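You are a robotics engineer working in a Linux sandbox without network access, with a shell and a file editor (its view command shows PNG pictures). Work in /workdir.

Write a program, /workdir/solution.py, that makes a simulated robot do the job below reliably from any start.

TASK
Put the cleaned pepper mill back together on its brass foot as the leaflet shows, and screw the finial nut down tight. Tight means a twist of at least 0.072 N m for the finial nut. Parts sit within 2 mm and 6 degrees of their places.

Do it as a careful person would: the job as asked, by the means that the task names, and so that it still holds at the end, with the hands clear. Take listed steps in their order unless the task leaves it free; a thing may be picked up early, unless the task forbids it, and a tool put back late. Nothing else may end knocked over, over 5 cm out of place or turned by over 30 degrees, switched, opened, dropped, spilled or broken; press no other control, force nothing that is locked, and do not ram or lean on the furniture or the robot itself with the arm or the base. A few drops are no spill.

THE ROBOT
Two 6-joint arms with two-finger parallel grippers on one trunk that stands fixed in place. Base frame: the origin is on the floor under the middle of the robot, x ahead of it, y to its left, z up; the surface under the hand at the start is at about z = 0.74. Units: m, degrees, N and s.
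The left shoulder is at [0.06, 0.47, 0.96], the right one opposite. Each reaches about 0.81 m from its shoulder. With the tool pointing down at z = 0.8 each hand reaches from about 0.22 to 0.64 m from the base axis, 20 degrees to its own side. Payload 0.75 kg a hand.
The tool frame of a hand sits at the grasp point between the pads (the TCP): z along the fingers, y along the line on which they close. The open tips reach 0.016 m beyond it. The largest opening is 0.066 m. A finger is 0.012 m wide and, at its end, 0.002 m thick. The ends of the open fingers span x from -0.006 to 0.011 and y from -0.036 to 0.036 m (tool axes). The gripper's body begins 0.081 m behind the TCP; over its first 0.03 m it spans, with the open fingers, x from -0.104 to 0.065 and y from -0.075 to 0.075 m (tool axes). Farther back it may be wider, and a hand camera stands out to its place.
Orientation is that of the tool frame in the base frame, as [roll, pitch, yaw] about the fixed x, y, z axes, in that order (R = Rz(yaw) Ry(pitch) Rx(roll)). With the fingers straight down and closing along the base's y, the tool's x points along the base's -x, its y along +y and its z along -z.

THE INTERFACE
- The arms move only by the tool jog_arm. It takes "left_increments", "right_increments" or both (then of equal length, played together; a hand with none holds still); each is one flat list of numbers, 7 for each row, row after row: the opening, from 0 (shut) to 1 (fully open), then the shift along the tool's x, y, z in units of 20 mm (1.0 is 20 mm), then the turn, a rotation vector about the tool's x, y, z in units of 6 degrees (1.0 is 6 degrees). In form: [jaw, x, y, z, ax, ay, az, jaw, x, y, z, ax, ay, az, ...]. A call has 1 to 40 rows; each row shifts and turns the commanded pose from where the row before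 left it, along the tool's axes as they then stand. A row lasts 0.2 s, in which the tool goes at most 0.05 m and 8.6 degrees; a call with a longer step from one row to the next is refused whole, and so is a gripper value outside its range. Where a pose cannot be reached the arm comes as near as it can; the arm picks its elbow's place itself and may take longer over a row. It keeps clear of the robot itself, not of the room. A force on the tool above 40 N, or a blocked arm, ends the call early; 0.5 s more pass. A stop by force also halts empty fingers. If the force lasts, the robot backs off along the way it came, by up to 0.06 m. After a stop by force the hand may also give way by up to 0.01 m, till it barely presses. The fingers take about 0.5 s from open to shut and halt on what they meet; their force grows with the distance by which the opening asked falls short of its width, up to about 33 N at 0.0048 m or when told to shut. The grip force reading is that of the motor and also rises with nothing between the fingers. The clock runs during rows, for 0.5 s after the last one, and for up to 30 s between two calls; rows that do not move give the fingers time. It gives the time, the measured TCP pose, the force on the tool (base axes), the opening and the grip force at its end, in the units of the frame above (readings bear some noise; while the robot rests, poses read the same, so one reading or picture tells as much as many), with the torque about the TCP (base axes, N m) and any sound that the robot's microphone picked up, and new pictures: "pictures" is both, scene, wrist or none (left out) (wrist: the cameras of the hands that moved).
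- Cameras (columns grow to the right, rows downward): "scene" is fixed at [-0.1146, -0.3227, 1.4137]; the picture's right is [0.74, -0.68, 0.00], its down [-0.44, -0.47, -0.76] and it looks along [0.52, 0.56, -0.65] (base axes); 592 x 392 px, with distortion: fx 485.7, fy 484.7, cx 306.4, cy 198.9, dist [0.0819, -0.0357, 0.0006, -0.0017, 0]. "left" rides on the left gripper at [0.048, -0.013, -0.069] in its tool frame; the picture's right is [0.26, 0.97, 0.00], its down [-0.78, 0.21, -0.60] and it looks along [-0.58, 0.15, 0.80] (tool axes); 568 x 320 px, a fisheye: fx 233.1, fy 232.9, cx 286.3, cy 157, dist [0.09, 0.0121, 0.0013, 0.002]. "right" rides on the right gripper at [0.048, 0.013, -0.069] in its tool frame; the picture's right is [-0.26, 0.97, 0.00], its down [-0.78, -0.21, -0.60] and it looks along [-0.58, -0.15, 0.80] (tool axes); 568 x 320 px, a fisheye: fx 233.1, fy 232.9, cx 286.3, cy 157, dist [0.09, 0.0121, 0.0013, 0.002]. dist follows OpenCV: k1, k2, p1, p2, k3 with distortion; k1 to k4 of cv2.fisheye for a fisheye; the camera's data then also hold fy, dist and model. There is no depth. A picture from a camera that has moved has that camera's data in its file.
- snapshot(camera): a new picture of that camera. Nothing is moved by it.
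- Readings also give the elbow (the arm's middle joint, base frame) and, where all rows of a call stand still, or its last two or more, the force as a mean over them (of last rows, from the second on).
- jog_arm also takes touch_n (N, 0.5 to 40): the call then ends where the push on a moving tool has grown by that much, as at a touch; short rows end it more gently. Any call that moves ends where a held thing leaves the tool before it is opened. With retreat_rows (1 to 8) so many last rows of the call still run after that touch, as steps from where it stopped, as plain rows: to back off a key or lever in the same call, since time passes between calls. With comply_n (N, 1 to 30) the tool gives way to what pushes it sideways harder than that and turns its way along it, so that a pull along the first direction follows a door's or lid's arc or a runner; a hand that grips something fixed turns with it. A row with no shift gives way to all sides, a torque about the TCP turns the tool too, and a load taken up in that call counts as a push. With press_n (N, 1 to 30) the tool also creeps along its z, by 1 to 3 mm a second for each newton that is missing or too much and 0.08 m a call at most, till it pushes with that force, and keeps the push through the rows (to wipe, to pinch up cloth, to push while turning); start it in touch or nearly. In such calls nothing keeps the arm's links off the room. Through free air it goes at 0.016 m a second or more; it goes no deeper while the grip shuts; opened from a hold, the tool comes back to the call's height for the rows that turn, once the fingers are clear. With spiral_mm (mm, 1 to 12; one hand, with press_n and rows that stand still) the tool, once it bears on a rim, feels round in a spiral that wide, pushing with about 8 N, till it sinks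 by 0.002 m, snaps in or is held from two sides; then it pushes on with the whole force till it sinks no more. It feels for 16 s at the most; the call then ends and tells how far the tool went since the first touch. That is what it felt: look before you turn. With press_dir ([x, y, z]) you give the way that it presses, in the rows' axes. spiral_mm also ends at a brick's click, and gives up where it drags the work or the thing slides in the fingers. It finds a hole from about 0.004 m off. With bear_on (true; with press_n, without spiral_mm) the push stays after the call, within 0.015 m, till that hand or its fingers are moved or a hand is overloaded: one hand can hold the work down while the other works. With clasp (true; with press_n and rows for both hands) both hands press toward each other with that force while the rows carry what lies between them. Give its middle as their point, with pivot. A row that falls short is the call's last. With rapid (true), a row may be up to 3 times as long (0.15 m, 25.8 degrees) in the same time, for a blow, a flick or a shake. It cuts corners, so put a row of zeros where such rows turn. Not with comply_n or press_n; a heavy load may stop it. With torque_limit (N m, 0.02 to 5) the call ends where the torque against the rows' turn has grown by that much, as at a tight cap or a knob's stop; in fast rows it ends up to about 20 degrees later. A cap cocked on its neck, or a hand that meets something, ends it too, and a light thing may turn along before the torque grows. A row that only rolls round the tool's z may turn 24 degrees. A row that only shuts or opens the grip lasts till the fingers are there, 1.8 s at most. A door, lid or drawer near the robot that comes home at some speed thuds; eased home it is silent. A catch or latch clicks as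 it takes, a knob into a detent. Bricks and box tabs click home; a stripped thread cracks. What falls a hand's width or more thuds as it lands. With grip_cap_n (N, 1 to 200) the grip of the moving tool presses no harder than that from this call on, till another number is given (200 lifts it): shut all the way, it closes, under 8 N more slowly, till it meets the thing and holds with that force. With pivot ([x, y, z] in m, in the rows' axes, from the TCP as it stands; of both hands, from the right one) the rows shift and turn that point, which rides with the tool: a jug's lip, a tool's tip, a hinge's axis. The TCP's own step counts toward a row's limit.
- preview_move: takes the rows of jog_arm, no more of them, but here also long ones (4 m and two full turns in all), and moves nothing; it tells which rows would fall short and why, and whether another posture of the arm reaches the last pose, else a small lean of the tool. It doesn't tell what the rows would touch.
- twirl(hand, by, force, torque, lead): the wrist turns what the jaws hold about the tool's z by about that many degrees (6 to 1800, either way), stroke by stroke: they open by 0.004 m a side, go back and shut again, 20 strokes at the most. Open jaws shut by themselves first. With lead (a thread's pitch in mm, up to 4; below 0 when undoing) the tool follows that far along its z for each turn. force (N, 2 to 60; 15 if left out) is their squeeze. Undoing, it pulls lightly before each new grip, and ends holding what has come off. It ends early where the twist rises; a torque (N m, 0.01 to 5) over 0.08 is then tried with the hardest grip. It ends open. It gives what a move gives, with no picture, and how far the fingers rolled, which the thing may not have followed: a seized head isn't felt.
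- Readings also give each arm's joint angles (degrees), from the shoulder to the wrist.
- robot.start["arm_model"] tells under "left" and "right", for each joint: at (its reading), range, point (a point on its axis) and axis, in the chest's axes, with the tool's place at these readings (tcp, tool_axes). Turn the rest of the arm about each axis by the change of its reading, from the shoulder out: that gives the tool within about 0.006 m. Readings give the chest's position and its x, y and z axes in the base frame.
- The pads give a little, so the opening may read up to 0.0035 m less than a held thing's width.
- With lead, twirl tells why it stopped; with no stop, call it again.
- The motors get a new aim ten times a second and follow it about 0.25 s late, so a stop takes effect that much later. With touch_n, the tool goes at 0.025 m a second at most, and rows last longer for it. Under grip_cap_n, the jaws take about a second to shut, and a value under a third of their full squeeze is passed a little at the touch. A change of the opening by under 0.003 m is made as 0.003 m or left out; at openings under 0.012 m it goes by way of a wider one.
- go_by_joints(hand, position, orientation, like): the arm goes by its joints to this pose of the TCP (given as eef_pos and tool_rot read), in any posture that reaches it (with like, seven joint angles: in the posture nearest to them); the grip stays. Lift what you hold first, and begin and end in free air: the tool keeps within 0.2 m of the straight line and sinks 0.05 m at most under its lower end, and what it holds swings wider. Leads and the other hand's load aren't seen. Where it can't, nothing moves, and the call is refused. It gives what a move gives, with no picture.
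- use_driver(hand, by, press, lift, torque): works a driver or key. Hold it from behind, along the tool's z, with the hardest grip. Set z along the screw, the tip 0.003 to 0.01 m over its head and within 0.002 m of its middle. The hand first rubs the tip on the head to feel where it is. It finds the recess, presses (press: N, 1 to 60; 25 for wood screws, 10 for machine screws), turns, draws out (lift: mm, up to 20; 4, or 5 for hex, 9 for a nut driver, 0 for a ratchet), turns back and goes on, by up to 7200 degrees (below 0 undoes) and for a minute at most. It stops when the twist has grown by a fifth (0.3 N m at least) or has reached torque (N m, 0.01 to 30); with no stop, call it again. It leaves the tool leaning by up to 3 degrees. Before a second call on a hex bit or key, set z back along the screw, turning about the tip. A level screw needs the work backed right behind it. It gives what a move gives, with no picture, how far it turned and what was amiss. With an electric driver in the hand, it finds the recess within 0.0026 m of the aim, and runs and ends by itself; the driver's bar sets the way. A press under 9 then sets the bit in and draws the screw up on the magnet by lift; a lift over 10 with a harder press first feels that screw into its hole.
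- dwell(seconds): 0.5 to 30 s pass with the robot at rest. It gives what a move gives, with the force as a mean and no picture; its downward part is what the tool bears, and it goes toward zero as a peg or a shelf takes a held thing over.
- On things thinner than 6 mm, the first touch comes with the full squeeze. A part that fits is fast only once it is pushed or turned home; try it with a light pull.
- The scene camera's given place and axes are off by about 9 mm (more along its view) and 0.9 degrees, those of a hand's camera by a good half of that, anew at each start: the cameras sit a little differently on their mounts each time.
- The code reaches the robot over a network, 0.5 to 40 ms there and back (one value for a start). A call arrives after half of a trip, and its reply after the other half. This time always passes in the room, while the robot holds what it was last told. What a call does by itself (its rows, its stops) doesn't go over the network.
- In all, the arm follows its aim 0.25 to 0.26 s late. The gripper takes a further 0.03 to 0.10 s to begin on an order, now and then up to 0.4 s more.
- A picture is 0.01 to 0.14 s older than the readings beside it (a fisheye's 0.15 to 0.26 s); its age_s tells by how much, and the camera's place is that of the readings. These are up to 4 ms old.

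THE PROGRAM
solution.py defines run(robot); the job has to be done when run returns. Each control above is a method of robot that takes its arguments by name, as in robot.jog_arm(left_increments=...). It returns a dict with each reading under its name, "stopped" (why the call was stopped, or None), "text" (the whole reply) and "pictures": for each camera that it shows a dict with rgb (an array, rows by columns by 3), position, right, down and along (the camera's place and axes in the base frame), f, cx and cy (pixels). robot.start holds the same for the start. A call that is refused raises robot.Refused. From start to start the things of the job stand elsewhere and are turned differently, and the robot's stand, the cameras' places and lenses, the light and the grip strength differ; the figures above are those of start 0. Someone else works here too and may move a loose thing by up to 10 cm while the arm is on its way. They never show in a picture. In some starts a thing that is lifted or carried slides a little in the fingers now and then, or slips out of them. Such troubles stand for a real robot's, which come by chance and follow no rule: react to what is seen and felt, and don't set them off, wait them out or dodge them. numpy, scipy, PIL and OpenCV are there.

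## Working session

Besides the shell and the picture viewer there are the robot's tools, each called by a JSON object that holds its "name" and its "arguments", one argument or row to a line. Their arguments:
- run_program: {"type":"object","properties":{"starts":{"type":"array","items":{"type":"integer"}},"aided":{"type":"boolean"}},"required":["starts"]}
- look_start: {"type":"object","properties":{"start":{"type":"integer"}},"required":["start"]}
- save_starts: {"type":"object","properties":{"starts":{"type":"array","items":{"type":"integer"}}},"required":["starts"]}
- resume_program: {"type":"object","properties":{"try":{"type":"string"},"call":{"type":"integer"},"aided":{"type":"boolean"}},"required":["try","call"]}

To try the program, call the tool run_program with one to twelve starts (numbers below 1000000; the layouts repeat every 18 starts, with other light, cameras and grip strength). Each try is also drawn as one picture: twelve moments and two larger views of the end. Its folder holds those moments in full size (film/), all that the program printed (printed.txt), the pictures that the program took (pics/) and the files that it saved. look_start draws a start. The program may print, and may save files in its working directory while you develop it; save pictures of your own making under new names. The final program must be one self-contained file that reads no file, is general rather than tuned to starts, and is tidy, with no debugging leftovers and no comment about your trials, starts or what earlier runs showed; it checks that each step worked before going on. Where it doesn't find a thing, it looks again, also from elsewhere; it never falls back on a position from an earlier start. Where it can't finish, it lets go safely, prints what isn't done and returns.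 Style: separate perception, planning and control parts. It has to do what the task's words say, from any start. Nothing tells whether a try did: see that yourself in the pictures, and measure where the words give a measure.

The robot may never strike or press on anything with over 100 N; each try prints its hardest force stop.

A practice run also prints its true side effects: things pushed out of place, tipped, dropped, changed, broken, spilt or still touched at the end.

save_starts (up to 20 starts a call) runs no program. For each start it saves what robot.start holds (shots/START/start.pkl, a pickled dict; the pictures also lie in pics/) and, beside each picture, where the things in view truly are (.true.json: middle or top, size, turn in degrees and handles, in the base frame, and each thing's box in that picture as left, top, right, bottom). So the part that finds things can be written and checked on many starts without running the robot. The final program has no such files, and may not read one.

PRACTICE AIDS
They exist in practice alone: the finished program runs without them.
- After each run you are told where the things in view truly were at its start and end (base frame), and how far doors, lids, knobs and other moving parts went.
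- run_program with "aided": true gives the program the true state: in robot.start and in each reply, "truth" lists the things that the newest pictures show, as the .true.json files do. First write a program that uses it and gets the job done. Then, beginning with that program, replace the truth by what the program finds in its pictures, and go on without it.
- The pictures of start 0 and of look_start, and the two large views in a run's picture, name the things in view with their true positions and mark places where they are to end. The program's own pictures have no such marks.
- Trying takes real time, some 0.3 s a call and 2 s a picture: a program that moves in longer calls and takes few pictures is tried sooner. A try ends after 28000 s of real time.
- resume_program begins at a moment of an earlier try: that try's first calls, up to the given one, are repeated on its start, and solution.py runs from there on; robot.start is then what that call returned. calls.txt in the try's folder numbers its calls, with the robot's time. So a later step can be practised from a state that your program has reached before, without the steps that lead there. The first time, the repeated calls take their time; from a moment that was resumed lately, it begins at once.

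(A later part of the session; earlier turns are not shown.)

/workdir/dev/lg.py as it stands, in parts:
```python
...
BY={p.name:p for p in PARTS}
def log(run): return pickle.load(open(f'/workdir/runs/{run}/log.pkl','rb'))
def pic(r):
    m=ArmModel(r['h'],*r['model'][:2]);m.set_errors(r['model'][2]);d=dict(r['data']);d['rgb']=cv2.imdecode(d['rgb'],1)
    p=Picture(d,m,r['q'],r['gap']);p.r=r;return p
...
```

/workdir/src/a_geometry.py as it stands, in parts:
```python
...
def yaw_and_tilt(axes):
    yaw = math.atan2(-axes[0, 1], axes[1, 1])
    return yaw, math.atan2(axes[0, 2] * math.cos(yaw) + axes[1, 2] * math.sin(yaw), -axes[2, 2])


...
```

```bash
cd /workdir; cat src/i_handling.py src/j_job.py
```

```text
from h_arm import *
# =====================================================================
# Control: looking, taking and setting down
# =====================================================================

# Poses (x, y, z, yaw and tilt in degrees) from which the hands' cameras cover the table.
VIEWS = {"left": [(0.36, 0.38, 0.95, 45, -10), (0.44, 0.36, 0.96, 30, -5), (0.44, 0.22, 0.95, 45, -10),
                  (0.44, 0.12, 0.95, -45, 10), (0.37, 0.05, 0.95, 45, -10), (0.28, 0.05, 0.94, 0, -10),
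                  (0.26, 0.22, 0.97, 0, -10), (0.36, 0.28, 0.93, -85, -10)],
         "right": [(0.38, -0.14, 0.95, -60, -10), (0.44, -0.12, 0.96, -30, -10), (0.26, -0.04, 0.95, 0, -10),
                   (0.38, -0.05, 0.95, 20, 15), (0.44, -0.14, 0.97, 45, -10), (0.36, -0.14, 0.93, 85, -10)]}


class Handling:
    """Works with one arm at a time, while the other one is parked."""

    GRIP_FORCE = 22

    def __init__(self, robot):
        self.arms = {hand: Arm(robot, hand) for hand in HANDS}
        models = {hand: arm.model for hand, arm in self.arms.items()}
        self.scene = Scene(models)
        self.planner = Planner(self.scene, models)
        self.arm = None         # the arm at work
        self.hold = None        # the stance in which it has taken scene.held

    # ----- moving about

    def use(self, hand):
        if self.arm is not self.arms[hand]:
            self.park()
            self.arm = self.arms[hand]
        return self.arm

    def park(self):
        if self.arm:
            self.go(PARKING[self.arm.hand], DOWN)
            self.arm = None

    def go(self, point, axes):
        load = self.scene.held and np.array([self.load().min(0), self.load().max(0)])
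        *way, goal = self.planner.route(self.arm.hand, *self.arm.pose, point, axes, load)
        self.arm.move(way)
        self.arm.sync()
        self.check_hold()
        self.arm.move([goal], rest=2)
        self.check_hold()

    def load(self):
        """Points round the held part, in tool axes."""
        body = self.scene.body(self.scene.held)
        return self.hold.spot + cylinder(-UP * 2 * MM, body.radius + 2 * MM, body.height + 3 * MM) @ self.hold.axes

    def still_held(self):
        return self.arm.gap > self.scene.body(self.scene.held).width * 0.6

    def check_hold(self):
        if self.scene.held and not self.still_held():
            raise Trouble("the %s has left the fingers" % self.scene.held.name)

    def recover(self):
        """After a trouble, get the hand up into free air and see how things stand."""
        arm = self.arm
        if not arm:
            return
        arm.relax()
        if self.scene.held and not self.still_held():
            self.scene.lose(self.scene.held)
            self.scene.held = None
        if not self.scene.held:
            arm.open(max(arm.gap, 0.02) + 0.012)
        point, axes = arm.pose
        arm.move([(corner, axes) for corner in self.planner.way_out(arm.hand, point, axes)], step=0.01)
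        arm.sync()
        self.look()

    # ----- looking

    def survey(self):
        """Look the whole table over, which also calibrates the arms and their cameras."""
        for arm in self.arms.values():
            arm.sync()
            arm.move([(at_height(arm.pose[0], 1.04), arm.pose[1]), (PARKING[arm.hand], DOWN)], step=0.04)
        pictures = []
        for hand, arm in self.arms.items():
            for *point, yaw, tilt in VIEWS[hand]:
                arm.line(np.array(point), tool_axes(yaw * DEG, tilt * DEG), step=0.04, rest=2)
                pictures.append(arm.picture())
            fingers = [pictures[-1]]
            for gap in (0.046, 0.03, 0.017):
                arm.open(gap)
                fingers.append(arm.picture())
            arm.model.mount_at = arm.model.mount_at + find_mount(fingers)[0]
            arm.model.set_errors(arm.model.errors)
            arm.jaw = 1.0
            arm.move([(at_height(arm.pose[0], 0.97), arm.pose[1]), (PARKING[hand], DOWN)], step=0.04)
        for picture in pictures:
            picture.settle()
        self.scene.first_sight(pictures)

    def look(self):
        picture = self.arm.picture()
        if self.scene.held:
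            picture.hide(picture.from_tool(self.load()))
        self.scene.observe(picture)
        return picture

    def search(self, part):
        """Look the table over if a part's place isn't known; tells whether it is known then."""
        for hand in sorted(HANDS, key=lambda hand: self.arms[hand] is not self.arm)[:1 if self.scene.held else 2]:
            for *point, yaw, tilt in VIEWS[hand]:
                if part not in self.scene.marks:
                    self.scene.lose(part)
                    self.use(hand).jaw = 0.0 if self.scene.held else 1.0
                    self.go(np.array(point), tool_axes(yaw * DEG, tilt * DEG))
                    self.look()
        return part in self.scene.marks

    def find(self, part):
        if not self.search(part):
            raise Trouble("the %s is not to be seen" % part.name)

    def examine(self, part):
        """Look closely at how a part lies that may have fallen."""
        place, height = self.scene.place(part), FINGER_END + 0.03 + max(2 * part.radius, part.height)
        views = {hand: self.planner.views(hand, place, 0.045, height) for hand in HANDS}
        hand = max(HANDS, key=lambda hand: (len(views[hand]), self.arms[hand] is self.arm))
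        if not views[hand]:
            raise Trouble("no hand gets near the %s" % part.name)
        self.use(hand).jaw = 1.0
        pictures = []
        for point, axes in views[hand]:
            self.go(point, axes)
            pictures.append(self.look())
        self.scene.judge(pictures, part)

    def sight(self, part, expected):
        """Where a part stands that should be close below the hand."""
        fit = self.scene.verify(self.look(), part)
        if fit.absent or norm(fit.place - expected) > 8 * MM:
            raise Trouble("the %s is not where it was" % part.name)
        return fit.place

    # ----- taking and setting down

    def take(self, part, stance):
        arm, axes, body = self.use(stance.hand), stance.axes, self.scene.body(part)
        arm.jaw = opening(body) / arm.FULL_GAP
        self.go(stance.point + UP * 0.05, axes)
        place = self.sight(part, stance.point + axes @ stance.spot)
        arm.line(place + UP * 0.014 - axes @ stance.spot, axes, step=0.012, rest=2)
        place = self.sight(part, place)
        self.scene.unsure.add(part)
        self.close_on(body, place, stance.spot)
        self.scene.unsure.discard(part)
        del self.scene.marks[part]
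        self.lift(part, place, stance, 0.05)

    def close_on(self, body, place, spot, force=GRIP_FORCE):
        """From a little above, bring the open fingers round a part and grip it."""
        arm = self.arm
        target, end = place + body.grip, spot + arm.pose[1].T @ body.grip
        arm.trim(target, end, 1.2 * MM, 2)
        lack = arm.sink(target + UP * 3 * MM, end) + 3 * MM
        for _ in range(4):
            if 1.2 * MM < lack < 8 * MM:
                lack = arm.sink(target, end, steady=True)
        if lack > 3 * MM:
            raise Trouble("the fingers don't get down round the %s" % body.name)
        if lack < -2 * MM:
            arm.relax()
        arm.trim(target, end, 0.8 * MM)
        arm.grip(force)
        if abs(arm.gap - body.width) > (3 if body in PARTS else 5) * MM:
            raise Trouble("the fingers have missed the %s" % body.name)

    def lift(self, part, place, stance, height):
        """See how a gripped part sits in the fingers and lift it."""
        arm = self.arm
        point, axes = arm.pose
        spot = axes.T @ (locate(arm.picture(), self.scene.body(part).shape, place, 3 * MM).place - point)
        self.scene.held, self.hold = part, Stance(arm.hand, point, stance.axes, spot)
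        arm.line(point + UP * height, step=0.01)
        self.check_hold()

    def set_down(self, stance):
        arm, part = self.arm, self.scene.held
        body = self.scene.body(part)
        self.go(stance.point + UP * 0.05, stance.axes)
        arm.line(stance.point + UP * 0.01, stance.axes, step=0.012)
        arm.sink(at_height(arm.place_of(stance.spot), TABLE - 3 * MM), stance.spot)
        self.check_hold()
        self.scene.renew(part, arm.place_of(stance.spot))
        if body is not part:
            self.scene.unsure.add(part)
        self.let_go(body)
        arm.line(arm.pose[0] + UP * 0.05, step=0.012, rest=2)
        self.look()

    def let_go(self, body):
        self.scene.held = None
        self.arm.relax()
        self.arm.open(opening(body))

    def stand_up(self, part):
        """See to it that a part stands upright at a known place, unless it is held upright."""
        scene = self.scene
        for _ in range(6):
            if not scene.held:
                self.find(part)
                if part in scene.unsure:
                    self.examine(part)
            if part not in scene.fallen:
                return
            if not scene.held:
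                self.take(part, self.planner.fallen_grasp(scene.fallen[part]))
            self.set_down(self.planner.righting(scene.fallen[part], self.hold))
        raise Trouble("the %s doesn't stay upright" % part.name)

    def fetch(self, part):
        """Get a part, upright, into a hand that can put it on the mill."""
        scene, planner = self.scene, self.planner
        for _ in range(4):
            self.stand_up(part)
            if not scene.held:
                self.take(part, planner.grasp(part, scene.place(part), planner.builders()) or planner.any_grasp(part))
            if self.hold.hand in planner.builders() and abs(yaw_and_tilt(self.hold.axes)[1]) < 5 * DEG:
                return
            self.set_down(planner.handover(part, self.hold))
        raise Trouble("no building hand gets the %s" % part.name)
from i_handling import *
# =====================================================================
# Control: the job
# =====================================================================

class Job(Handling):
    TRIES = 8
    HARDEST_GRIP = 60
    STROKE, STROKES = 160, 14       # the wrist rolls so many degrees to each side, so many times at most
    SEATED = 3.5 * MM               # a part that is seen to lie higher than this doesn't sit

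    def __init__(self, robot):
        super().__init__(robot)
        self.site = None            # where the foot is being carried
        self.threaded = None        # the last part that a hand has felt go over the shaft
        self.turns = 0.0            # of the nut
        self.push = 8               # N, on the nut in its last turn
        self.tight = False

    def run(self):
        try:
            self.survey()
            self.insist(self.place_foot)
            for part in PARTS[1:]:
                self.insist(self.fit, part)
            self.insist(self.tighten)
            self.insist(self.park)
            print("The mill is together and its nut is tight.")
        except Trouble as trouble:
            self.give_up(trouble)

    def insist(self, step, *arguments):
        """Do a step, beginning it anew from free air after each trouble."""
        for attempt in range(self.TRIES):
            try:
                if attempt:
                    self.recover()
                return step(*arguments)
            except Trouble as trouble:
                if attempt == self.TRIES - 1:
                    raise
                print("Trying again, since %s." % trouble)

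    def give_up(self, trouble):
        def put_away():
            if self.scene.held:
                self.set_down(self.planner.handover(self.scene.held, self.hold))

        for step in (self.recover, put_away, self.park):
            with contextlib.suppress(Trouble):
                self.insist(step)
        undone = ["fit the " + part.name for part in PARTS[self.scene.built:]] + ["tighten the nut"] * (not self.tight)
        print("Giving up, since %s. Not done: %s." % (trouble, ", ".join(undone) or "clear the hands away"))

    # ----- building

    def place_foot(self):
        """Have the foot stand where there is room to build and the hands reach it."""
        if self.scene.built == 1:
            self.stand_up(FOOT)
        if not self.scene.held:
            move = self.planner.foot_move()
            if not move:
                return
            stance, self.site = move
            self.take(FOOT, stance)
        self.set_down(self.planner.setting(FOOT, self.site, self.hold) or self.hold)
        self.sight(FOOT, self.scene.place(FOOT))

    def fit(self, part):
        """Put the next part on the mill and see that it sits."""
        scene = self.scene
        if scene.held is FOOT or not scene.held and self.search(FOOT) and not self.planner.builders():
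            self.place_foot()
        self.find(FOOT)
        if scene.held or self.threaded is not part and self.search(part):
            self.fetch(part)
            self.lower(part, self.align(part))
            scene.held, self.threaded = None, part
            if part is NUT:
                self.turns = 0.0
                self.stroke()
            self.let_go(part)
            scene.renew(FOOT)
            self.arm.line(at_height(self.arm.pose[0], 0.92), rest=2)
        highest = (NUT_RESTS if part is NUT else part.seat) + self.SEATED
        height = self.inspect(part, highest)
        if height > highest:
            self.take_off(part, height)
            raise Trouble("the %s has stuck %.0f mm above its seat" % (part.name, (height - part.seat) / MM))
        scene.built += 1

    def align(self, part):
        """Bring the held part over the shaft's tip; gives where it now sits in the tool's axes."""
        arm, scene = self.arm, self.scene
        turns = [self.STROKE] if part is NUT else range(-105, 106, 15)
        point, axes = self.planner.threading(arm.hand, part, self.hold.spot, turns)
        self.go(point, axes)
        self.sight(FOOT, scene.place(FOOT))
        shaft = scene.place(FOOT)
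        arm.line(shaft + UP * (SHAFT_TOP + 0.018) - axes @ self.hold.spot, axes, rest=2)
        self.check_hold()
        fit = locate_held(arm.picture(), part.shape, arm.place_of(self.hold.spot))
        spot = self.hold.spot = arm.pose[1].T @ (fit.place - arm.pose[0])
        arm.trim(shaft, spot, 1.5 * MM, 1)
        arm.sink(shaft + UP * (SHAFT_TOP + 7 * MM), spot)
        arm.trim(shaft, spot, 0.6 * MM)
        return spot

    def lower(self, part, spot):
        """Take the held part as far down the shaft as the hand can go."""
        arm, shaft = self.arm, self.scene.place(FOOT)
        rest = NUT_RESTS if part is NUT else part.seat
        lowest = max(rest, LOWEST_ON_SHAFT - TABLE - spot[2])

        def height():
            return arm.place_of(spot)[2] - TABLE

        while height() > lowest + 2.5 * MM:
            goal = max(height() - (9 * MM if height() > 0.1 else 14 * MM), lowest - (5 * MM if lowest == rest else 0))
            arm.sink(shaft + UP * goal, spot)
            before = height()
            if before > max(goal + 4.5 * MM, lowest + 2.5 * MM) and not self.work_past(part, spot, before):
                if before > SHAFT_SQUARE - 8 * MM:
                    raise Trouble("the %s doesn't go over the shaft" % part.name)
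                break
        self.check_hold()
        if lowest == rest:
            arm.sink(shaft + UP * (height() - 6 * MM), spot)
            arm.wiggle(shaft, spot, 1.2 * MM, 3 * DEG * np.sin(np.arange(9) * math.pi / 4))

    def work_past(self, part, spot, height):
        """Shake and twist the held part till it gets past what holds it up at this height; tells whether it did."""
        if part.keyed and abs(height - SHAFT_SQUARE) < 6 * MM:
            shakes = [(radius * MM, np.linspace(0, twist, 14) * DEG)
                      for radius, twist in [(1.0, 22)] * 2 + [(1.2, -25)] * 4 + [(1.8, 25)] * 4]
        else:
            shakes = [(radius * MM, 4 * DEG * np.sin(np.arange(13) * math.pi / 4)) for radius in (1.2, 2.0, 2.8)]
        for radius, twists in shakes:
            self.arm.wiggle(self.scene.place(FOOT), spot, radius, twists)
            if self.arm.place_of(spot)[2] < TABLE + height - 2.5 * MM:
                return True
        return False

    def inspect(self, part, highest):
        """The height at which a part lies on the shaft; looks from further sides while that seems to be over `highest`."""
        scene, arm, heights = self.scene, self.use_builder(), []
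        arm.jaw = 1.0
        for point, axes in self.planner.views(arm.hand, scene.place(FOOT), 0.1, 0.17):
            self.go(point, axes)
            fit = locate_on_shaft(self.look(), scene.place(FOOT), part)
            print("# rise", part.name, "%.1f %.2f" % ((fit.place[2] - TABLE - part.seat) / MM, fit.strength))
            if not fit.absent if self.threaded is part else fit.good and fit.place[2] > TABLE + part.seat - 4.5 * MM:
                heights.append(fit.place[2] - TABLE)
            if min(heights, default=math.inf) <= highest:
                break
        if part in scene.marks or not heights:
            self.threaded = None
            raise Trouble("the %s is not to be seen on the shaft" % part.name)
        return min(heights)

    def take_off(self, part, height):
        """Take a part that has stuck at this height off the shaft again."""
        arm, place = self.arm, self.scene.place(FOOT) + UP * height
        spot = np.array([PAD_MIDDLE, 0, FINGER_END + part.grip[2]])
        point, axes = self.planner.threading(arm.hand, part, spot)
        if place[2] + spot[2] < LOWEST_ON_SHAFT:
            return
        arm.jaw = opening(part) / arm.FULL_GAP
        self.go(point, axes)
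        arm.move([(at_height(place, z) - axes @ spot, axes) for z in (TABLE + SHAFT_TOP + 0.02, place[2] + 0.014)], 0.012, 2)
        self.close_on(part, place, spot)
        self.threaded = None
        self.lift(part, place, Stance(arm.hand, point, axes, spot), SHAFT_TOP + 0.02 - height)

    def use_builder(self):
        hands = self.planner.builders() or [min(HANDS, key=lambda hand: norm(SHOULDER[hand] - self.scene.place(FOOT)))]
        return self.arm if self.arm and self.arm.hand in hands else self.use(hands[0])

    # ----- the nut

    def tighten(self):
        """Turn the nut stroke by stroke till the wrist feels that it is tight."""
        scene = self.scene
        self.find(FOOT)
        arm = self.use_builder()
        spot = np.array([0.7 * MM, 0, FINGER_END + NUT.grip[2]])
        point, axes = self.planner.threading(arm.hand, NUT, spot, [self.STROKE])
        arm.jaw = opening(NUT) / arm.FULL_GAP
        self.go(point, axes)
        place = self.sight(FOOT, scene.place(FOOT))
        for _ in range(self.STROKES):
            if self.tight:
                break
            place = at_height(place, TABLE + max(NUT.seat, NUT_RESTS - PITCH * self.turns))
            arm.line(place + UP * 8 * MM - axes @ spot, axes, rest=2)
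            fit = locate(arm.picture(), NUT.shape, place, 6 * MM)
            if fit.absent:
                raise Trouble("the %s is not on the shaft" % NUT.name)
            self.close_on(NUT, fit.place, spot, self.HARDEST_GRIP)
            self.stroke()
            place = arm.place_of(spot)
            scene.renew(FOOT, place)
            self.let_go(NUT)
            if not self.tight:
                arm.roll(self.STROKE * DEG)
                arm.sync()
        if not self.tight:
            raise Trouble("the %s doesn't get tight" % NUT.name)
        arm.line(at_height(arm.pose[0], 0.92), rest=2)
        if self.inspect(NUT, NUT.seat + self.SEATED) > NUT.seat + self.SEATED:
            raise Trouble("the %s has bound above its seat" % NUT.name)

    def stroke(self):
        """Turn the held nut once through the wrist's range and, if it meets its seat, tight."""
        arm, start, end = self.arm, self.arm.q[5], -self.STROKE * DEG
        arm.push(4)
        stopped = arm.roll(end, torque_limit=0.05)
        self.turns += (start - arm.q[5]) / (2 * math.pi)
        print("# turns %.2f" % self.turns, stopped, arm.place_of([0, 0, FINGER_END]) * 1e3)
        if self.turns < 4 or not stopped and self.turns < 7:
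            return
        # The mill stands free, so it takes a twist only as far as the push gives it friction on the mat.
        while not self.tight:
            if arm.aim[5] < end + 22 * DEG or arm.place_of([0, 0, FINGER_END])[2] < TABLE + NUT.seat + 3.5 * MM:
                return
            arm.push(self.push)
            self.tight = arm.roll(arm.aim[5] - 15 * DEG, 1.5 * DEG, torque_limit=1.3 * TIGHT)
            print("# push", self.push, self.tight, arm.place_of([0, 0, FINGER_END]) * 1e3)
            self.push = min(self.push + 2 * (not self.tight), 16)
        arm.push(self.push)
        arm.roll(arm.aim[5] - 6 * DEG, 1.5 * DEG)


def run(robot):
    Job(robot).run()
```

```bash
cd /workdir; cat dev/lg.py dev/c7.py dev/c8.py dev/build.py dev/res.py; ls runs | tail -20; ls runs/026* | head -30
```

```text
import sys;sys.path[:0]=['/workdir/dev','/workdir/src']
from j_job import *
import pickle,mont,time,glob
np.set_printoptions(precision=2,suppress=True,linewidth=200)
BY={p.name:p for p in PARTS}
def log(run): return pickle.load(open(f'/workdir/runs/{run}/log.pkl','rb'))
def pic(r):
    m=ArmModel(r['h'],*r['model'][:2]);m.set_errors(r['model'][2]);d=dict(r['data']);d['rgb']=cv2.imdecode(d['rgb'],1)
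    p=Picture(d,m,r['q'],r['gap']);p.r=r;return p
def pics(run,f=lambda r:True): return [pic(r) for r in log(run) if r['k']=='pic' and f(r)]
def crop(p,shape=None,place=None,centre=None,size=70,zoom=3,color=(0,0,255)):
    c=p.project(place+UP*shape.height/2 if centre is None else centre).round().astype(int)
    im=cv2.copyMakeBorder(p.rgb[...,::-1],200,200,200,200,0);c=c.clip(-100,[660,410]);im=im[c[1]+200-size:c[1]+200+size,c[0]+200-size:c[0]+200+size]
    im=cv2.resize(im,None,fx=zoom,fy=zoom,interpolation=cv2.INTER_CUBIC)
    if shape:
        pts=shape.contours(p.eye-place,0.0025)[0]+place
        for u in (p.project(pts[p.shows(pts)])-c+size+0.5)*zoom-0.5: cv2.circle(im,tuple(u.round().astype(int)),1,color,-1)
    return im
from lg import *
import b_parts
def groups():
  for run in sorted(glob.glob('/workdir/runs/023_*')):
    run=run.split('/')[-1];G={}
    for p in pics(run):
        pt=p.tool[0]
        for k,t in p.r['truth'].items():
            if k in BY and t['tilt']>10 and norm((pt-t['centre'])[:2])<0.02 and pt[2]<0.85 and not p.r['w']: G.setdefault(k,[]).append(p)
    for k,P in G.items(): yield run,BY[k],P,P[0].r['truth'][k]
def rate(P,body,guess,reach):
    fits=[locate(p,body.shape,guess,reach) for p in P]
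    return np.mean([f.strength for f in fits]),np.linalg.norm(np.std([f.place for f in fits],0)),fits
if __name__=='__main__':
  ims=[]
  for run,part,P,t in groups():
    g=at_height(t['centre'],TABLE);t0=time.time()
    R=sorted([(*rate(P,b,g,8*MM),b) for b in part.lies()],key=lambda r:-r[0])
    nm=lambda b:'up' if b is part else '%d/%d'%(round(b.tilt/DEG),round(b.heading/DEG))
    up=[r for r in R if r[3] is part][0]
    print(run,part.name,t['tilt'],t['yaw'],'|',' '.join('%s %.2f(%.1f)'%(nm(r[3]),r[0],r[1]*1e3) for r in R[:5]+[up]),'%.1fs'%(time.time()-t0))
    for p,f in zip(P,R[0][2]): ims.append(cv2.resize(crop(p,R[0][3].shape,f.place,size=45 if part.radius<0.02 else 70),(210,210),interpolation=cv2.INTER_AREA))
  while len(ims)%6: ims.append(ims[0]*0)
  cv2.imwrite('../v/a.png',np.vstack([np.hstack(ims[i:i+6]) for i in range(0,len(ims),6)]))
from c7 import *
ims=[]
for run,part,P,t in groups():
    if part.name=='shaft guide': continue
    for p in P[:2]:
        c=np.array(t['centre']);size=45 if part.radius<0.02 else 70
        px=p.project(c);rad=(math.hypot(part.radius,part.height/2)+8*MM)/p.pixel_size(c)
        T=np.log(cv2.GaussianBlur(p.rgb.astype(np.float32),(0,0),0.8)+10)
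        m=np.median(sample(T,px+rad*circle(60)),0)
        d=T-m
        ch=np.hypot(d[...,0]-d[...,1],d[...,2]-d[...,1])
        a=cv2.resize(crop(p,centre=c,size=size),(210,210),interpolation=cv2.INTER_AREA)
        keep=p.rgb;p.rgb=np.dstack([np.clip(ch/0.25*255,0,255)]*3).astype(np.uint8)
        b=cv2.resize(crop(p,centre=c,size=size),(210,210),interpolation=cv2.INTER_AREA);p.rgb=keep
        ims+=[b]
while len(ims)%6: ims.append(ims[0]*0)
cv2.imwrite('../v/a.png',np.vstack([np.hstack(ims[i:i+6]) for i in range(0,len(ims),6)]))
import glob,re,sys
parts=[re.sub(r'\Afrom \w+ import \*\n','',open(f).read()).strip('\n') for f in sorted(glob.glob('/workdir/src/*.py'))]
open('/workdir/v/built.py','w').write('\n\n\n'.join(parts)+'\n')
if 'final' in sys.argv: open('/workdir/solution.py','w').write(re.sub(r'(?m)^ *print\("# .*\n','',open('/workdir/v/built.py').read()))
else: open('/workdir/solution.py','w').write("import sys;sys.path.insert(0,'/workdir/dev')\nimport wrap\ndef run(robot): wrap.go('/workdir/v/built.py',robot)\n")
import sys,glob
run,state,mod=sys.argv[1:4]
f=sorted(glob.glob(f'/workdir/runs/{run}/state_{state}_*.pkl'),key=lambda f:int(f[:-4].split('_')[-1]))[int(sys.argv[4]) if len(sys.argv)>4 else 0]
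open('/workdir/solution.py','w').write(f"import sys;sys.path.insert(0,'/workdir/dev')\nimport wrap,{mod}\ndef run(robot): wrap.go('/workdir/v/built.py',robot,{mod}.main,'{f}')\n")
print(run,'call',f[:-4].split('_')[-1])
021_start6
022_start13
023_start0
023_start13
023_start14
023_start3
023_start4
023_start7
024_start1
024_start5
024_start7
024_start8
025_start27
025_start28
026_start0
026_start10
026_start12
026_start15
026_start3
026_start9
runs/026_start0:
calls.txt
film
film.png
log.pkl
pics
printed.txt
prog.py
solution.py
trace.txt

runs/026_start10:
calls.txt
film
film.png
log.pkl
pics
printed.txt
prog.py
solution.py
trace.txt

runs/026_start12:
calls.txt
film
film.png
log.pkl
pics
printed.txt
prog.py
```

```bash
cd /workdir; for s in 0 3 9 10 12 15; do echo == $s; cat runs/026_start$s/printed.txt | tail -5; cat runs/026_start$s/trace.txt | tail -4; done; cd dev; python - <<'E'
from lg import *
for s in (0,3,9,10,12,15):
    L=log(f'026_start{s}')
    P=[r for r in L if r['k']=='pic']
    for r in P[-2:]:
        print(s,r['w'],{k:(t['tilt'],t.get('yaw'),np.round(t['centre'],3)) for k,t in r['truth'].items() if k in BY and t['tilt']>3})
E
```

```text
== 0
ENDED AttributeError("'function' object has no attribute 'cur'") [('go', 73), ('main', 35), ('exam', 19), ('truth', 8)]
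calls 68
57 # take spring left yaw 106 tilt -30 room 11 at [52. 36.]
76 # set_down left yaw -64 tilt 75 room 12 at [48. 45.]
== 3
ENDED AttributeError("'function' object has no attribute 'cur'") [('go', 73), ('main', 35), ('exam', 19), ('truth', 8)]
calls 71
56 # take short barrel right yaw -43 tilt -30 room 50 at [ 53. -19.]
76 # set_down right yaw 2 tilt 75 room 12 at [ 54. -16.]
== 9
ENDED AttributeError("'function' object has no attribute 'cur'") [('go', 73), ('main', 35), ('exam', 19), ('truth', 8)]
calls 67
58 # take finial nut left yaw -40 tilt -30 room 21 at [29. 43.]
74 # set_down left yaw 68 tilt 75 room 12 at [49. 41.]
== 10
ENDED AttributeError("'function' object has no attribute 'cur'") [('go', 73), ('main', 35), ('exam', 19), ('truth', 8)]
calls 70
57 # take drive plate left yaw -55 tilt -30 room 31 at [32. 10.]
77 # set_down left yaw -130 tilt 75 room 12 at [34. 25.]
== 12
ENDED AttributeError("'function' object has no attribute 'cur'") [('go', 73), ('main', 35), ('exam', 19), ('truth', 8)]
calls 66
57 # take short barrel right yaw -49 tilt -30 room 33 at [ 49. -12.]
72 # set_down right yaw 9 tilt 75 room 12 at [ 46. -14.]
== 15
ENDED AttributeError("'function' object has no attribute 'cur'") [('go', 73), ('main', 35), ('exam', 19), ('truth', 8)]
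calls 68
57 # take ring burr right yaw 82 tilt -30 room 33 at [ 30. -15.]
74 # set_down right yaw 142 tilt 75 room 12 at [ 28. -21.]
0 set_down/look {}
0  {}
3 set_down/look {}
3  {}
9 set_down/look {}
9  {}
10 set_down/look {}
10  {}
12 set_down/look {}
12  {}
15 set_down/look {'ring burr': (90, -128.0, array([ 0.27, -0.2 ,  0.76]))}
15  {'ring burr': (90, -128.0, array([ 0.27, -0.2 ,  0.76]))}
```

```bash
cd /workdir/dev; python - <<'E'
from lg import *
ims=[]
for s,n in ((0,'spring'),(3,'short barrel'),(9,'finial nut'),(10,'drive plate'),(12,'short barrel'),(15,'ring burr')):
    L=log(f'026_start{s}')
    P=[r for r in L if r['k']=='pic']
    print(s,P[-1]['truth'].get(n),P[-2]['truth'].get(n))
    for r in L[-14:]:
        if r['k']=='move': print('  ',r['w'],'t%.1f'%r['t'],'gap %.1f'%(r['gap']*1e3),r['pose'][0]*1e3,np.degrees(yaw_and_tilt(r['pose'][1])),r['held'])
    ims.append(pic(P[-1]).rgb[...,::-1])
cv2.imwrite('../v/a.png',np.vstack([np.hstack(ims[i:i+2]) for i in range(0,6,2)]))
E
```

```text
0 {'name': 'spring', 'centre': [0.501, 0.411, 0.748], 'size': [0.014, 0.014, 0.016], 'yaw': 138.0, 'tilt': 0, 'foot_top_z': [0.74, 0.756]} {'name': 'spring', 'centre': [0.501, 0.411, 0.748], 'size': [0.014, 0.014, 0.016], 'yaw': 138.0, 'tilt': 0, 'foot_top_z': [0.74, 0.756]}
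   take/close_on/sink t70.9 gap 31.9 [523.4  364.92 758.57] [106.1  -30.15] None
   take/close_on/trim t71.8 gap 31.9 [519.59 364.68 757.83] [105.85 -29.94] None
   take/close_on/grip t73.8 gap 12.8 [519.19 364.57 757.63] [106.01 -29.92] None
   take/lift/line t75.8 gap 12.8 [518.47 365.47 807.35] [105.82 -29.57] spring
   set_down t83.7 gap 12.8 [482.68 450.47 957.31] [-64.25  74.64] spring
   set_down t86.2 gap 12.8 [482.91 451.09 848.03] [-63.79  74.72] spring
   set_down/line t87.7 gap 12.8 [482.68 451.04 808.65] [-64.07  74.47] spring
   set_down/sink t89.1 gap 12.8 [480.11 450.44 795.02] [-64.04  74.24] spring
   set_down/let_go/relax t90.0 gap 12.8 [479.92 450.43 794.71] [-64.04  74.15] None
   set_down/let_go/open t91.1 gap 31.6 [480.02 450.2  794.31] [-64.13  74.04] None
   set_down/line t93.1 gap 31.6 [477.96 449.72 842.31] [-64.35  73.79] None
3 {'name': 'short barrel', 'centre': [0.592, -0.149, 0.754], 'size': [0.056, 0.056, 0.029], 'yaw': 13.0, 'tilt': 0, 'foot_top_z': [0.74, 0.769]} {'name': 'short barrel', 'centre': [0.592, -0.149, 0.754], 'size': [0.056, 0.056, 0.029], 'yaw': 13.0, 'tilt': 0, 'foot_top_z': [0.74, 0.769]}
   take/close_on/trim t71.7 gap 66.0 [ 536.16 -186.39  765.49] [-42.7  -29.35] None
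   take/close_on/trim t72.6 gap 66.0 [ 534.44 -187.11  765.71] [-42.81 -29.64] None
   take/close_on/grip t74.1 gap 53.3 [ 533.76 -187.02  765.51] [-42.71 -29.74] None
   take/lift/line t76.0 gap 53.3 [ 536.6  -185.97  819.35] [-42.81 -29.32] short barrel
   set_down t81.4 gap 53.3 [ 542.54 -160.7   957.04] [ 2.22 74.46] short barrel
   set_down t83.8 gap 53.3 [ 541.99 -161.64  846.08] [ 2.21 74.34] short barrel
   set_down/line t85.1 gap 53.3 [ 540.7  -160.98  805.74] [ 2.61 74.15] short barrel
   set_down/sink t86.5 gap 53.3 [ 538.74 -162.64  792.79] [ 2.31 73.55] short barrel
   set_down/let_go/relax t87.4 gap 53.3 [ 538.65 -162.55  792.18] [ 2.3  73.47] None
   set_down/let_go/open t88.5 gap 66.0 [ 538.51 -162.71  791.68] [ 2.19 73.28] None
   set_down/line t90.4 gap 66.0 [ 538.11 -163.98  838.13] [ 1.84 73.01] None
9 {'name': 'finial nut', 'centre': [0.492, 0.454, 0.75], 'size': [0.022, 0.022, 0.02], 'yaw': 142.0, 'tilt': 0, 'foot_top_z': [0.74, 0.76]} {'name': 'finial nut', 'centre': [0.492, 0.454, 0.75], 'size': [0.022, 0.022, 0.02], 'yaw': 142.0, 'tilt': 0, 'foot_top_z': [0.74, 0.76]}
   take/close_on/sink t68.6 gap 39.1 [296.67 425.98 764.18] [-39.51 -29.81] None
   take/close_on/sink t69.5 gap 39.1 [297.28 426.58 762.8 ] [-39.46 -29.61] None
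   take/close_on/grip t71.7 gap 20.7 [297.26 426.87 762.18] [-39.46 -29.82] None
   take/lift/line t73.7 gap 20.7 [296.54 427.27 811.54] [-39.42 -29.88] finial nut
   set_down t80.3 gap 20.7 [484.73 408.84 957.18] [68.59 74.75] finial nut
   set_down t82.8 gap 20.7 [484.42 409.2  847.99] [68.39 74.69] finial nut
   set_down/line t84.3 gap 20.7 [483.7  409.04 807.92] [68.58 74.66] finial nut
   set_down/sink t85.6 gap 20.7 [482.17 410.23 795.56] [68.69 74.65] finial nut
   set_down/let_go/relax t86.6 gap 20.7 [481.35 410.29 794.17] [68.87 74.34] None
   set_down/let_go/open t87.7 gap 38.8 [481.34 410.19 794.27] [68.77 74.34] None
   set_down/line t89.7 gap 38.8 [480.62 410.57 841.52] [68.9  74.24] None
10 {'name': 'drive plate', 'centre': [0.304, 0.211, 0.746], 'size': [0.039, 0.039, 0.012], 'yaw': -166.0, 'tilt': 0, 'foot_top_z': [0.74, 0.752]} {'name': 'drive plate', 'centre': [0.304, 0.211, 0.746], 'size': [0.039, 0.039, 0.012], 'yaw': -166.0, 'tilt': 0, 'foot_top_z': [0.74, 0.752]}
   take/close_on/sink t72.0 gap 35.1 [317.42  97.14 758.89] [-55.38 -29.69] None
   take/close_on/trim t73.0 gap 35.1 [316.62  98.02 758.1 ] [-55.53 -30.08] None
   take/close_on/grip t74.9 gap 17.2 [316.4   99.72 757.9 ] [-55.69 -30.59] None
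   take/lift/line t76.8 gap 17.2 [315.91  99.24 807.24] [-55.59 -30.59] drive plate
   set_down t82.6 gap 17.2 [341.81 256.28 957.55] [-130.44   74.77] drive plate
   set_down t85.0 gap 17.2 [340.64 255.39 848.24] [-130.69   74.77] drive plate
   set_down/line t86.5 gap 17.2 [340.96 255.1  808.64] [-130.53   74.77] drive plate
   set_down/sink t87.9 gap 17.2 [340.16 255.04 796.58] [-130.5    74.76] drive plate
   set_down/let_go/relax t88.8 gap 17.2 [340.45 255.03 796.08] [-130.51   74.64] None
   set_down/let_go/open t89.9 gap 35.1 [340.45 255.03 795.87] [-130.42   74.53] None
   set_down/line t91.8 gap 35.1 [339.58 255.33 844.31] [-130.29   74.34] None
12 {'name': 'short barrel', 'centre': [0.531, -0.125, 0.754], 'size': [0.056, 0.056, 0.029], 'yaw': -154.0, 'tilt': 0, 'foot_top_z': [0.74, 0.769]} {'name': 'short barrel', 'centre': [0.531, -0.125, 0.754], 'size': [0.056, 0.056, 0.029], 'yaw': -154.0, 'tilt': 0, 'foot_top_z': [0.74, 0.769]}
   take/close_on/sink t68.9 gap 65.7 [ 488.24 -117.22  767.14] [-48.95 -29.62] None
   take/close_on/grip t70.4 gap 54.4 [ 489.35 -116.9   767.15] [-48.96 -29.6 ] None
   take/lift/line t72.4 gap 54.4 [ 490.72 -116.74  817.99] [-49.1  -29.34] short barrel
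   set_down t78.0 gap 54.3 [ 460.37 -141.02  958.63] [ 8.59 74.55] short barrel
   set_down t80.4 gap 54.3 [ 459.72 -143.15  846.44] [ 8.93 74.18] short barrel
   set_down/line t81.7 gap 54.3 [ 460.22 -143.6   806.03] [ 8.75 74.13] short barrel
   set_down/sink t83.0 gap 54.3 [ 457.8  -145.06  793.27] [ 9.09 73.45] short barrel
   set_down/let_go/relax t84.0 gap 54.3 [ 458.17 -145.24  792.81] [ 8.79 73.37] None
   set_down/let_go/open t85.1 gap 66.0 [ 457.83 -145.38  791.99] [ 8.89 73.17] None
   set_down/line t87.0 gap 66.0 [ 457.38 -144.8   837.75] [ 9.03 72.66] None
15 {'name': 'ring burr', 'centre': [0.265, -0.196, 0.756], 'size': [0.032, 0.032, 0.014], 'yaw': -128.0, 'tilt': 90, 'foot_top_z': [0.734, 0.778]} {'name': 'ring burr', 'centre': [0.265, -0.196, 0.756], 'size': [0.032, 0.032, 0.014], 'yaw': -128.0, 'tilt': 90, 'foot_top_z': [0.734, 0.778]}
   take/close_on/sink t69.8 gap 49.0 [ 301.01 -153.32  759.96] [ 81.82 -30.  ] None
   take/close_on/sink t70.7 gap 49.0 [ 299.73 -153.5   756.98] [ 81.77 -30.3 ] None
   take/close_on/grip t72.4 gap 30.8 [ 299.83 -153.5   756.68] [ 81.77 -30.3 ] None
   take/lift/line t74.3 gap 30.8 [ 299.71 -152.31  806.17] [ 81.52 -30.1 ] ring burr
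   set_down t79.9 gap 30.8 [ 279.19 -207.66  957.52] [142.19  74.6 ] ring burr
   set_down t82.3 gap 30.8 [ 280.07 -209.78  846.93] [142.36  74.75] ring burr
   set_down/line t83.8 gap 30.8 [ 279.28 -209.31  807.67] [141.93  74.72] ring burr
   set_down/sink t85.2 gap 30.8 [ 277.26 -209.85  794.88] [141.92  74.64] ring burr
   set_down/let_go/relax t86.1 gap 30.8 [ 277.75 -209.64  794.07] [141.83  74.43] None
   set_down/let_go/open t87.2 gap 48.6 [ 276.55 -210.63  792.99] [141.91  74.34] None
   set_down/line t89.1 gap 48.6 [ 276.56 -210.61  840.78] [141.94  74.17] None
```

View /workdir/v/a.png

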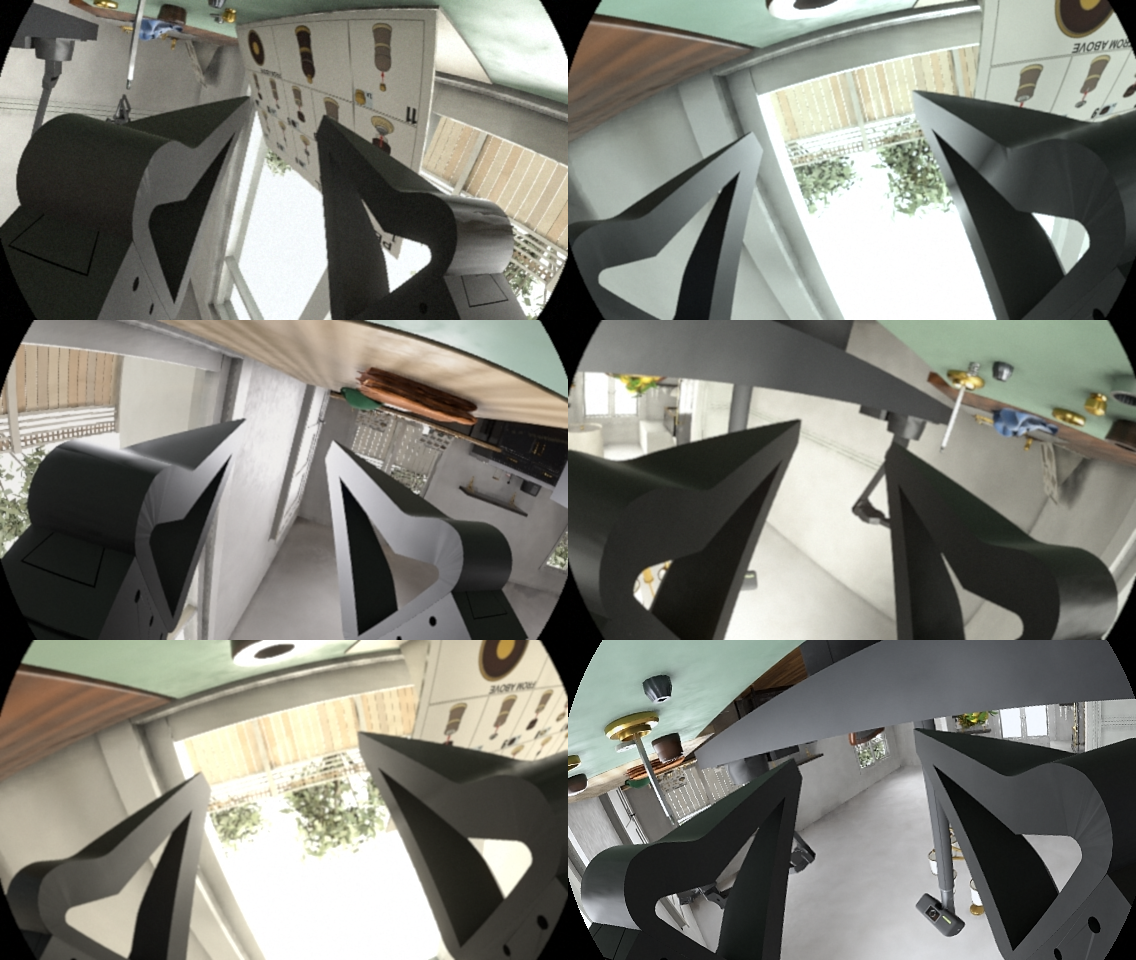

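```bash
cd /workdir; ls runs/026_start3/film runs/026_start3/pics | head -40; cat runs/026_start3/printed.txt; python -c "
import cv2;print(cv2.imread('runs/026_start3/film.png').shape)"
```

```text
runs/026_start3/film:
00_0s.png
01_7s.png
02_20s.png
03_28s.png
04_36s.png
05_43s.png
06_56s.png
07_62s.png
08_68s.png
09_74s.png
10_86s.png
11_90s.png

runs/026_start3/pics:
000_left.json
000_left.png
000_right.json
000_right.png
000_scene.json
000_scene.png
007_left.json
007_left.png
009_left.json
009_left.png
012_left.json
012_left.png
014_left.json
014_left.png
017_left.json
017_left.png
019_left.json
019_left.png
021_left.json
021_left.png
024_left.json
024_left.png
026_left.json
026_left.png
028_left.json
ENDED AttributeError("'function' object has no attribute 'cur'") [('go', 73), ('main', 35), ('exam', 19), ('truth', 8)]
calls 71
(1000, 1280, 3)
```

View /workdir/runs/026_start3/film.png

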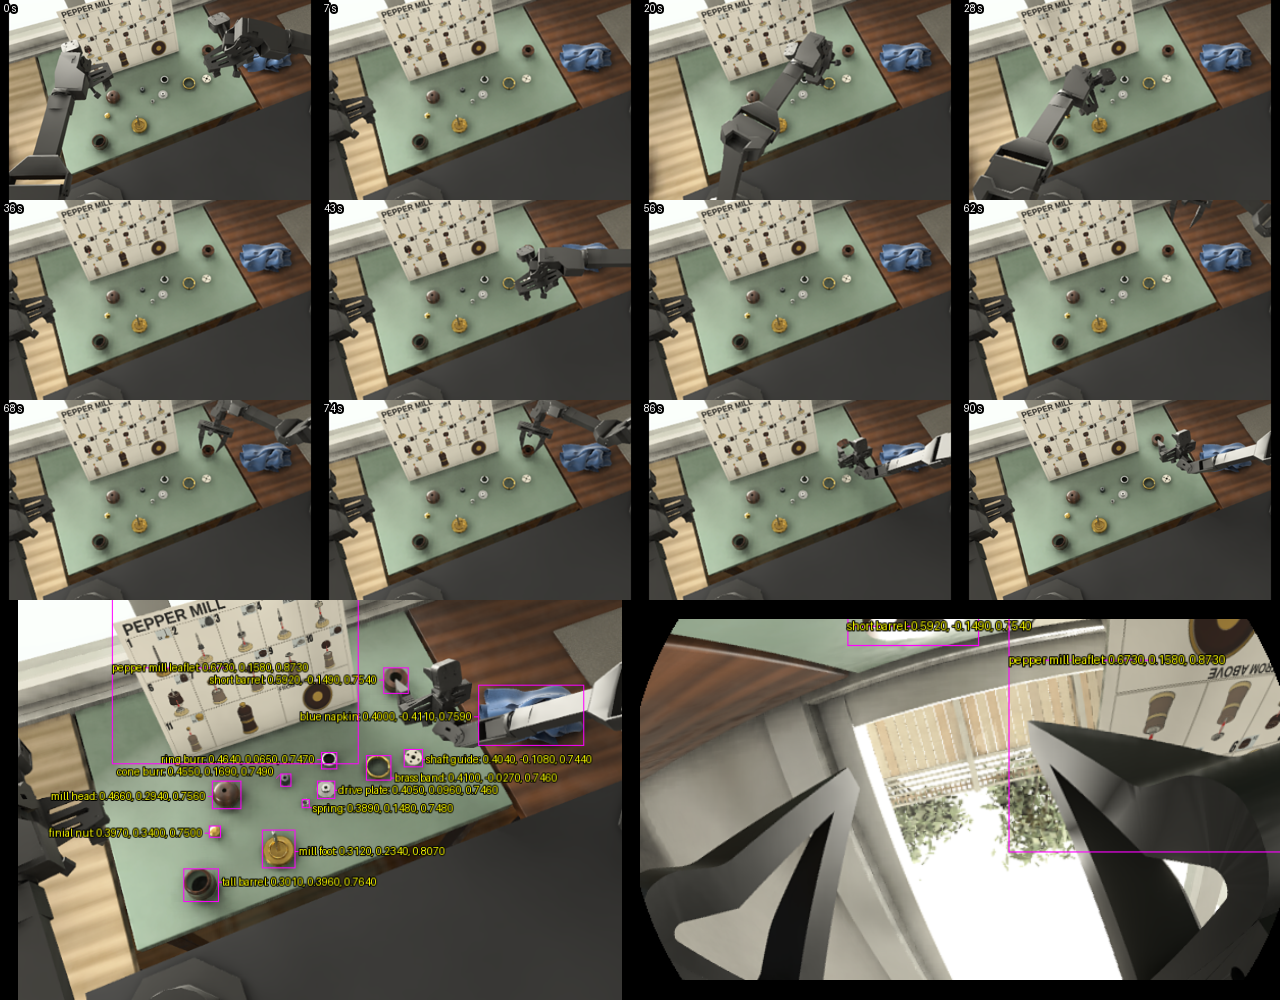

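```bash
cd /workdir/dev; python - <<'E'
from lg import *
for f in sorted(glob.glob('/workdir/runs/0[12]*/log.pkl')):
    run=f.split('/')[-2]
    try: L=log(run)
    except Exception as e: continue
    S={}
    for r in L:
        if isinstance(r,dict) and r.get('k')=='pic':
            for k,t in r['truth'].items():
                if k in BY and t['tilt']>35 and r.get('held')!=k: S.setdefault(k,set()).add((t['tilt'],t['centre'][2]))
    if S: print(run,S)
E
cd ..; python - <<'E'
import cv2,numpy as np
ims=[]
for s in (3,12,9,10):
    im=cv2.imread(f'runs/026_start{s}/film/'+sorted(__import__('os').listdir(f'runs/026_start{s}/film'))[-1]); ims.append(im)
print(ims[0].shape)
cv2.imwrite('v/a.png',np.vstack([np.hstack(ims[:2]),np.hstack(ims[2:])]))
E
```

```text
021_start2 {'tall barrel': {(96, 0.767)}}
023_start0 {'finial nut': {(87, 0.751)}}
023_start13 {'finial nut': {(84, 0.751)}}
023_start14 {'cone burr': {(180, 0.748)}, 'ring burr': {(180, 0.747)}, 'spring': {(90, 0.747)}, 'shaft guide': {(176, 0.757), (180, 0.744)}}
023_start3 {'shaft guide': {(180, 0.744)}, 'short barrel': {(83, 0.766)}, 'finial nut': {(85, 0.751)}}
023_start7 {'spring': {(90, 0.747)}}
026_start15 {'ring burr': {(90, 0.756)}}
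(400, 640, 3)
```

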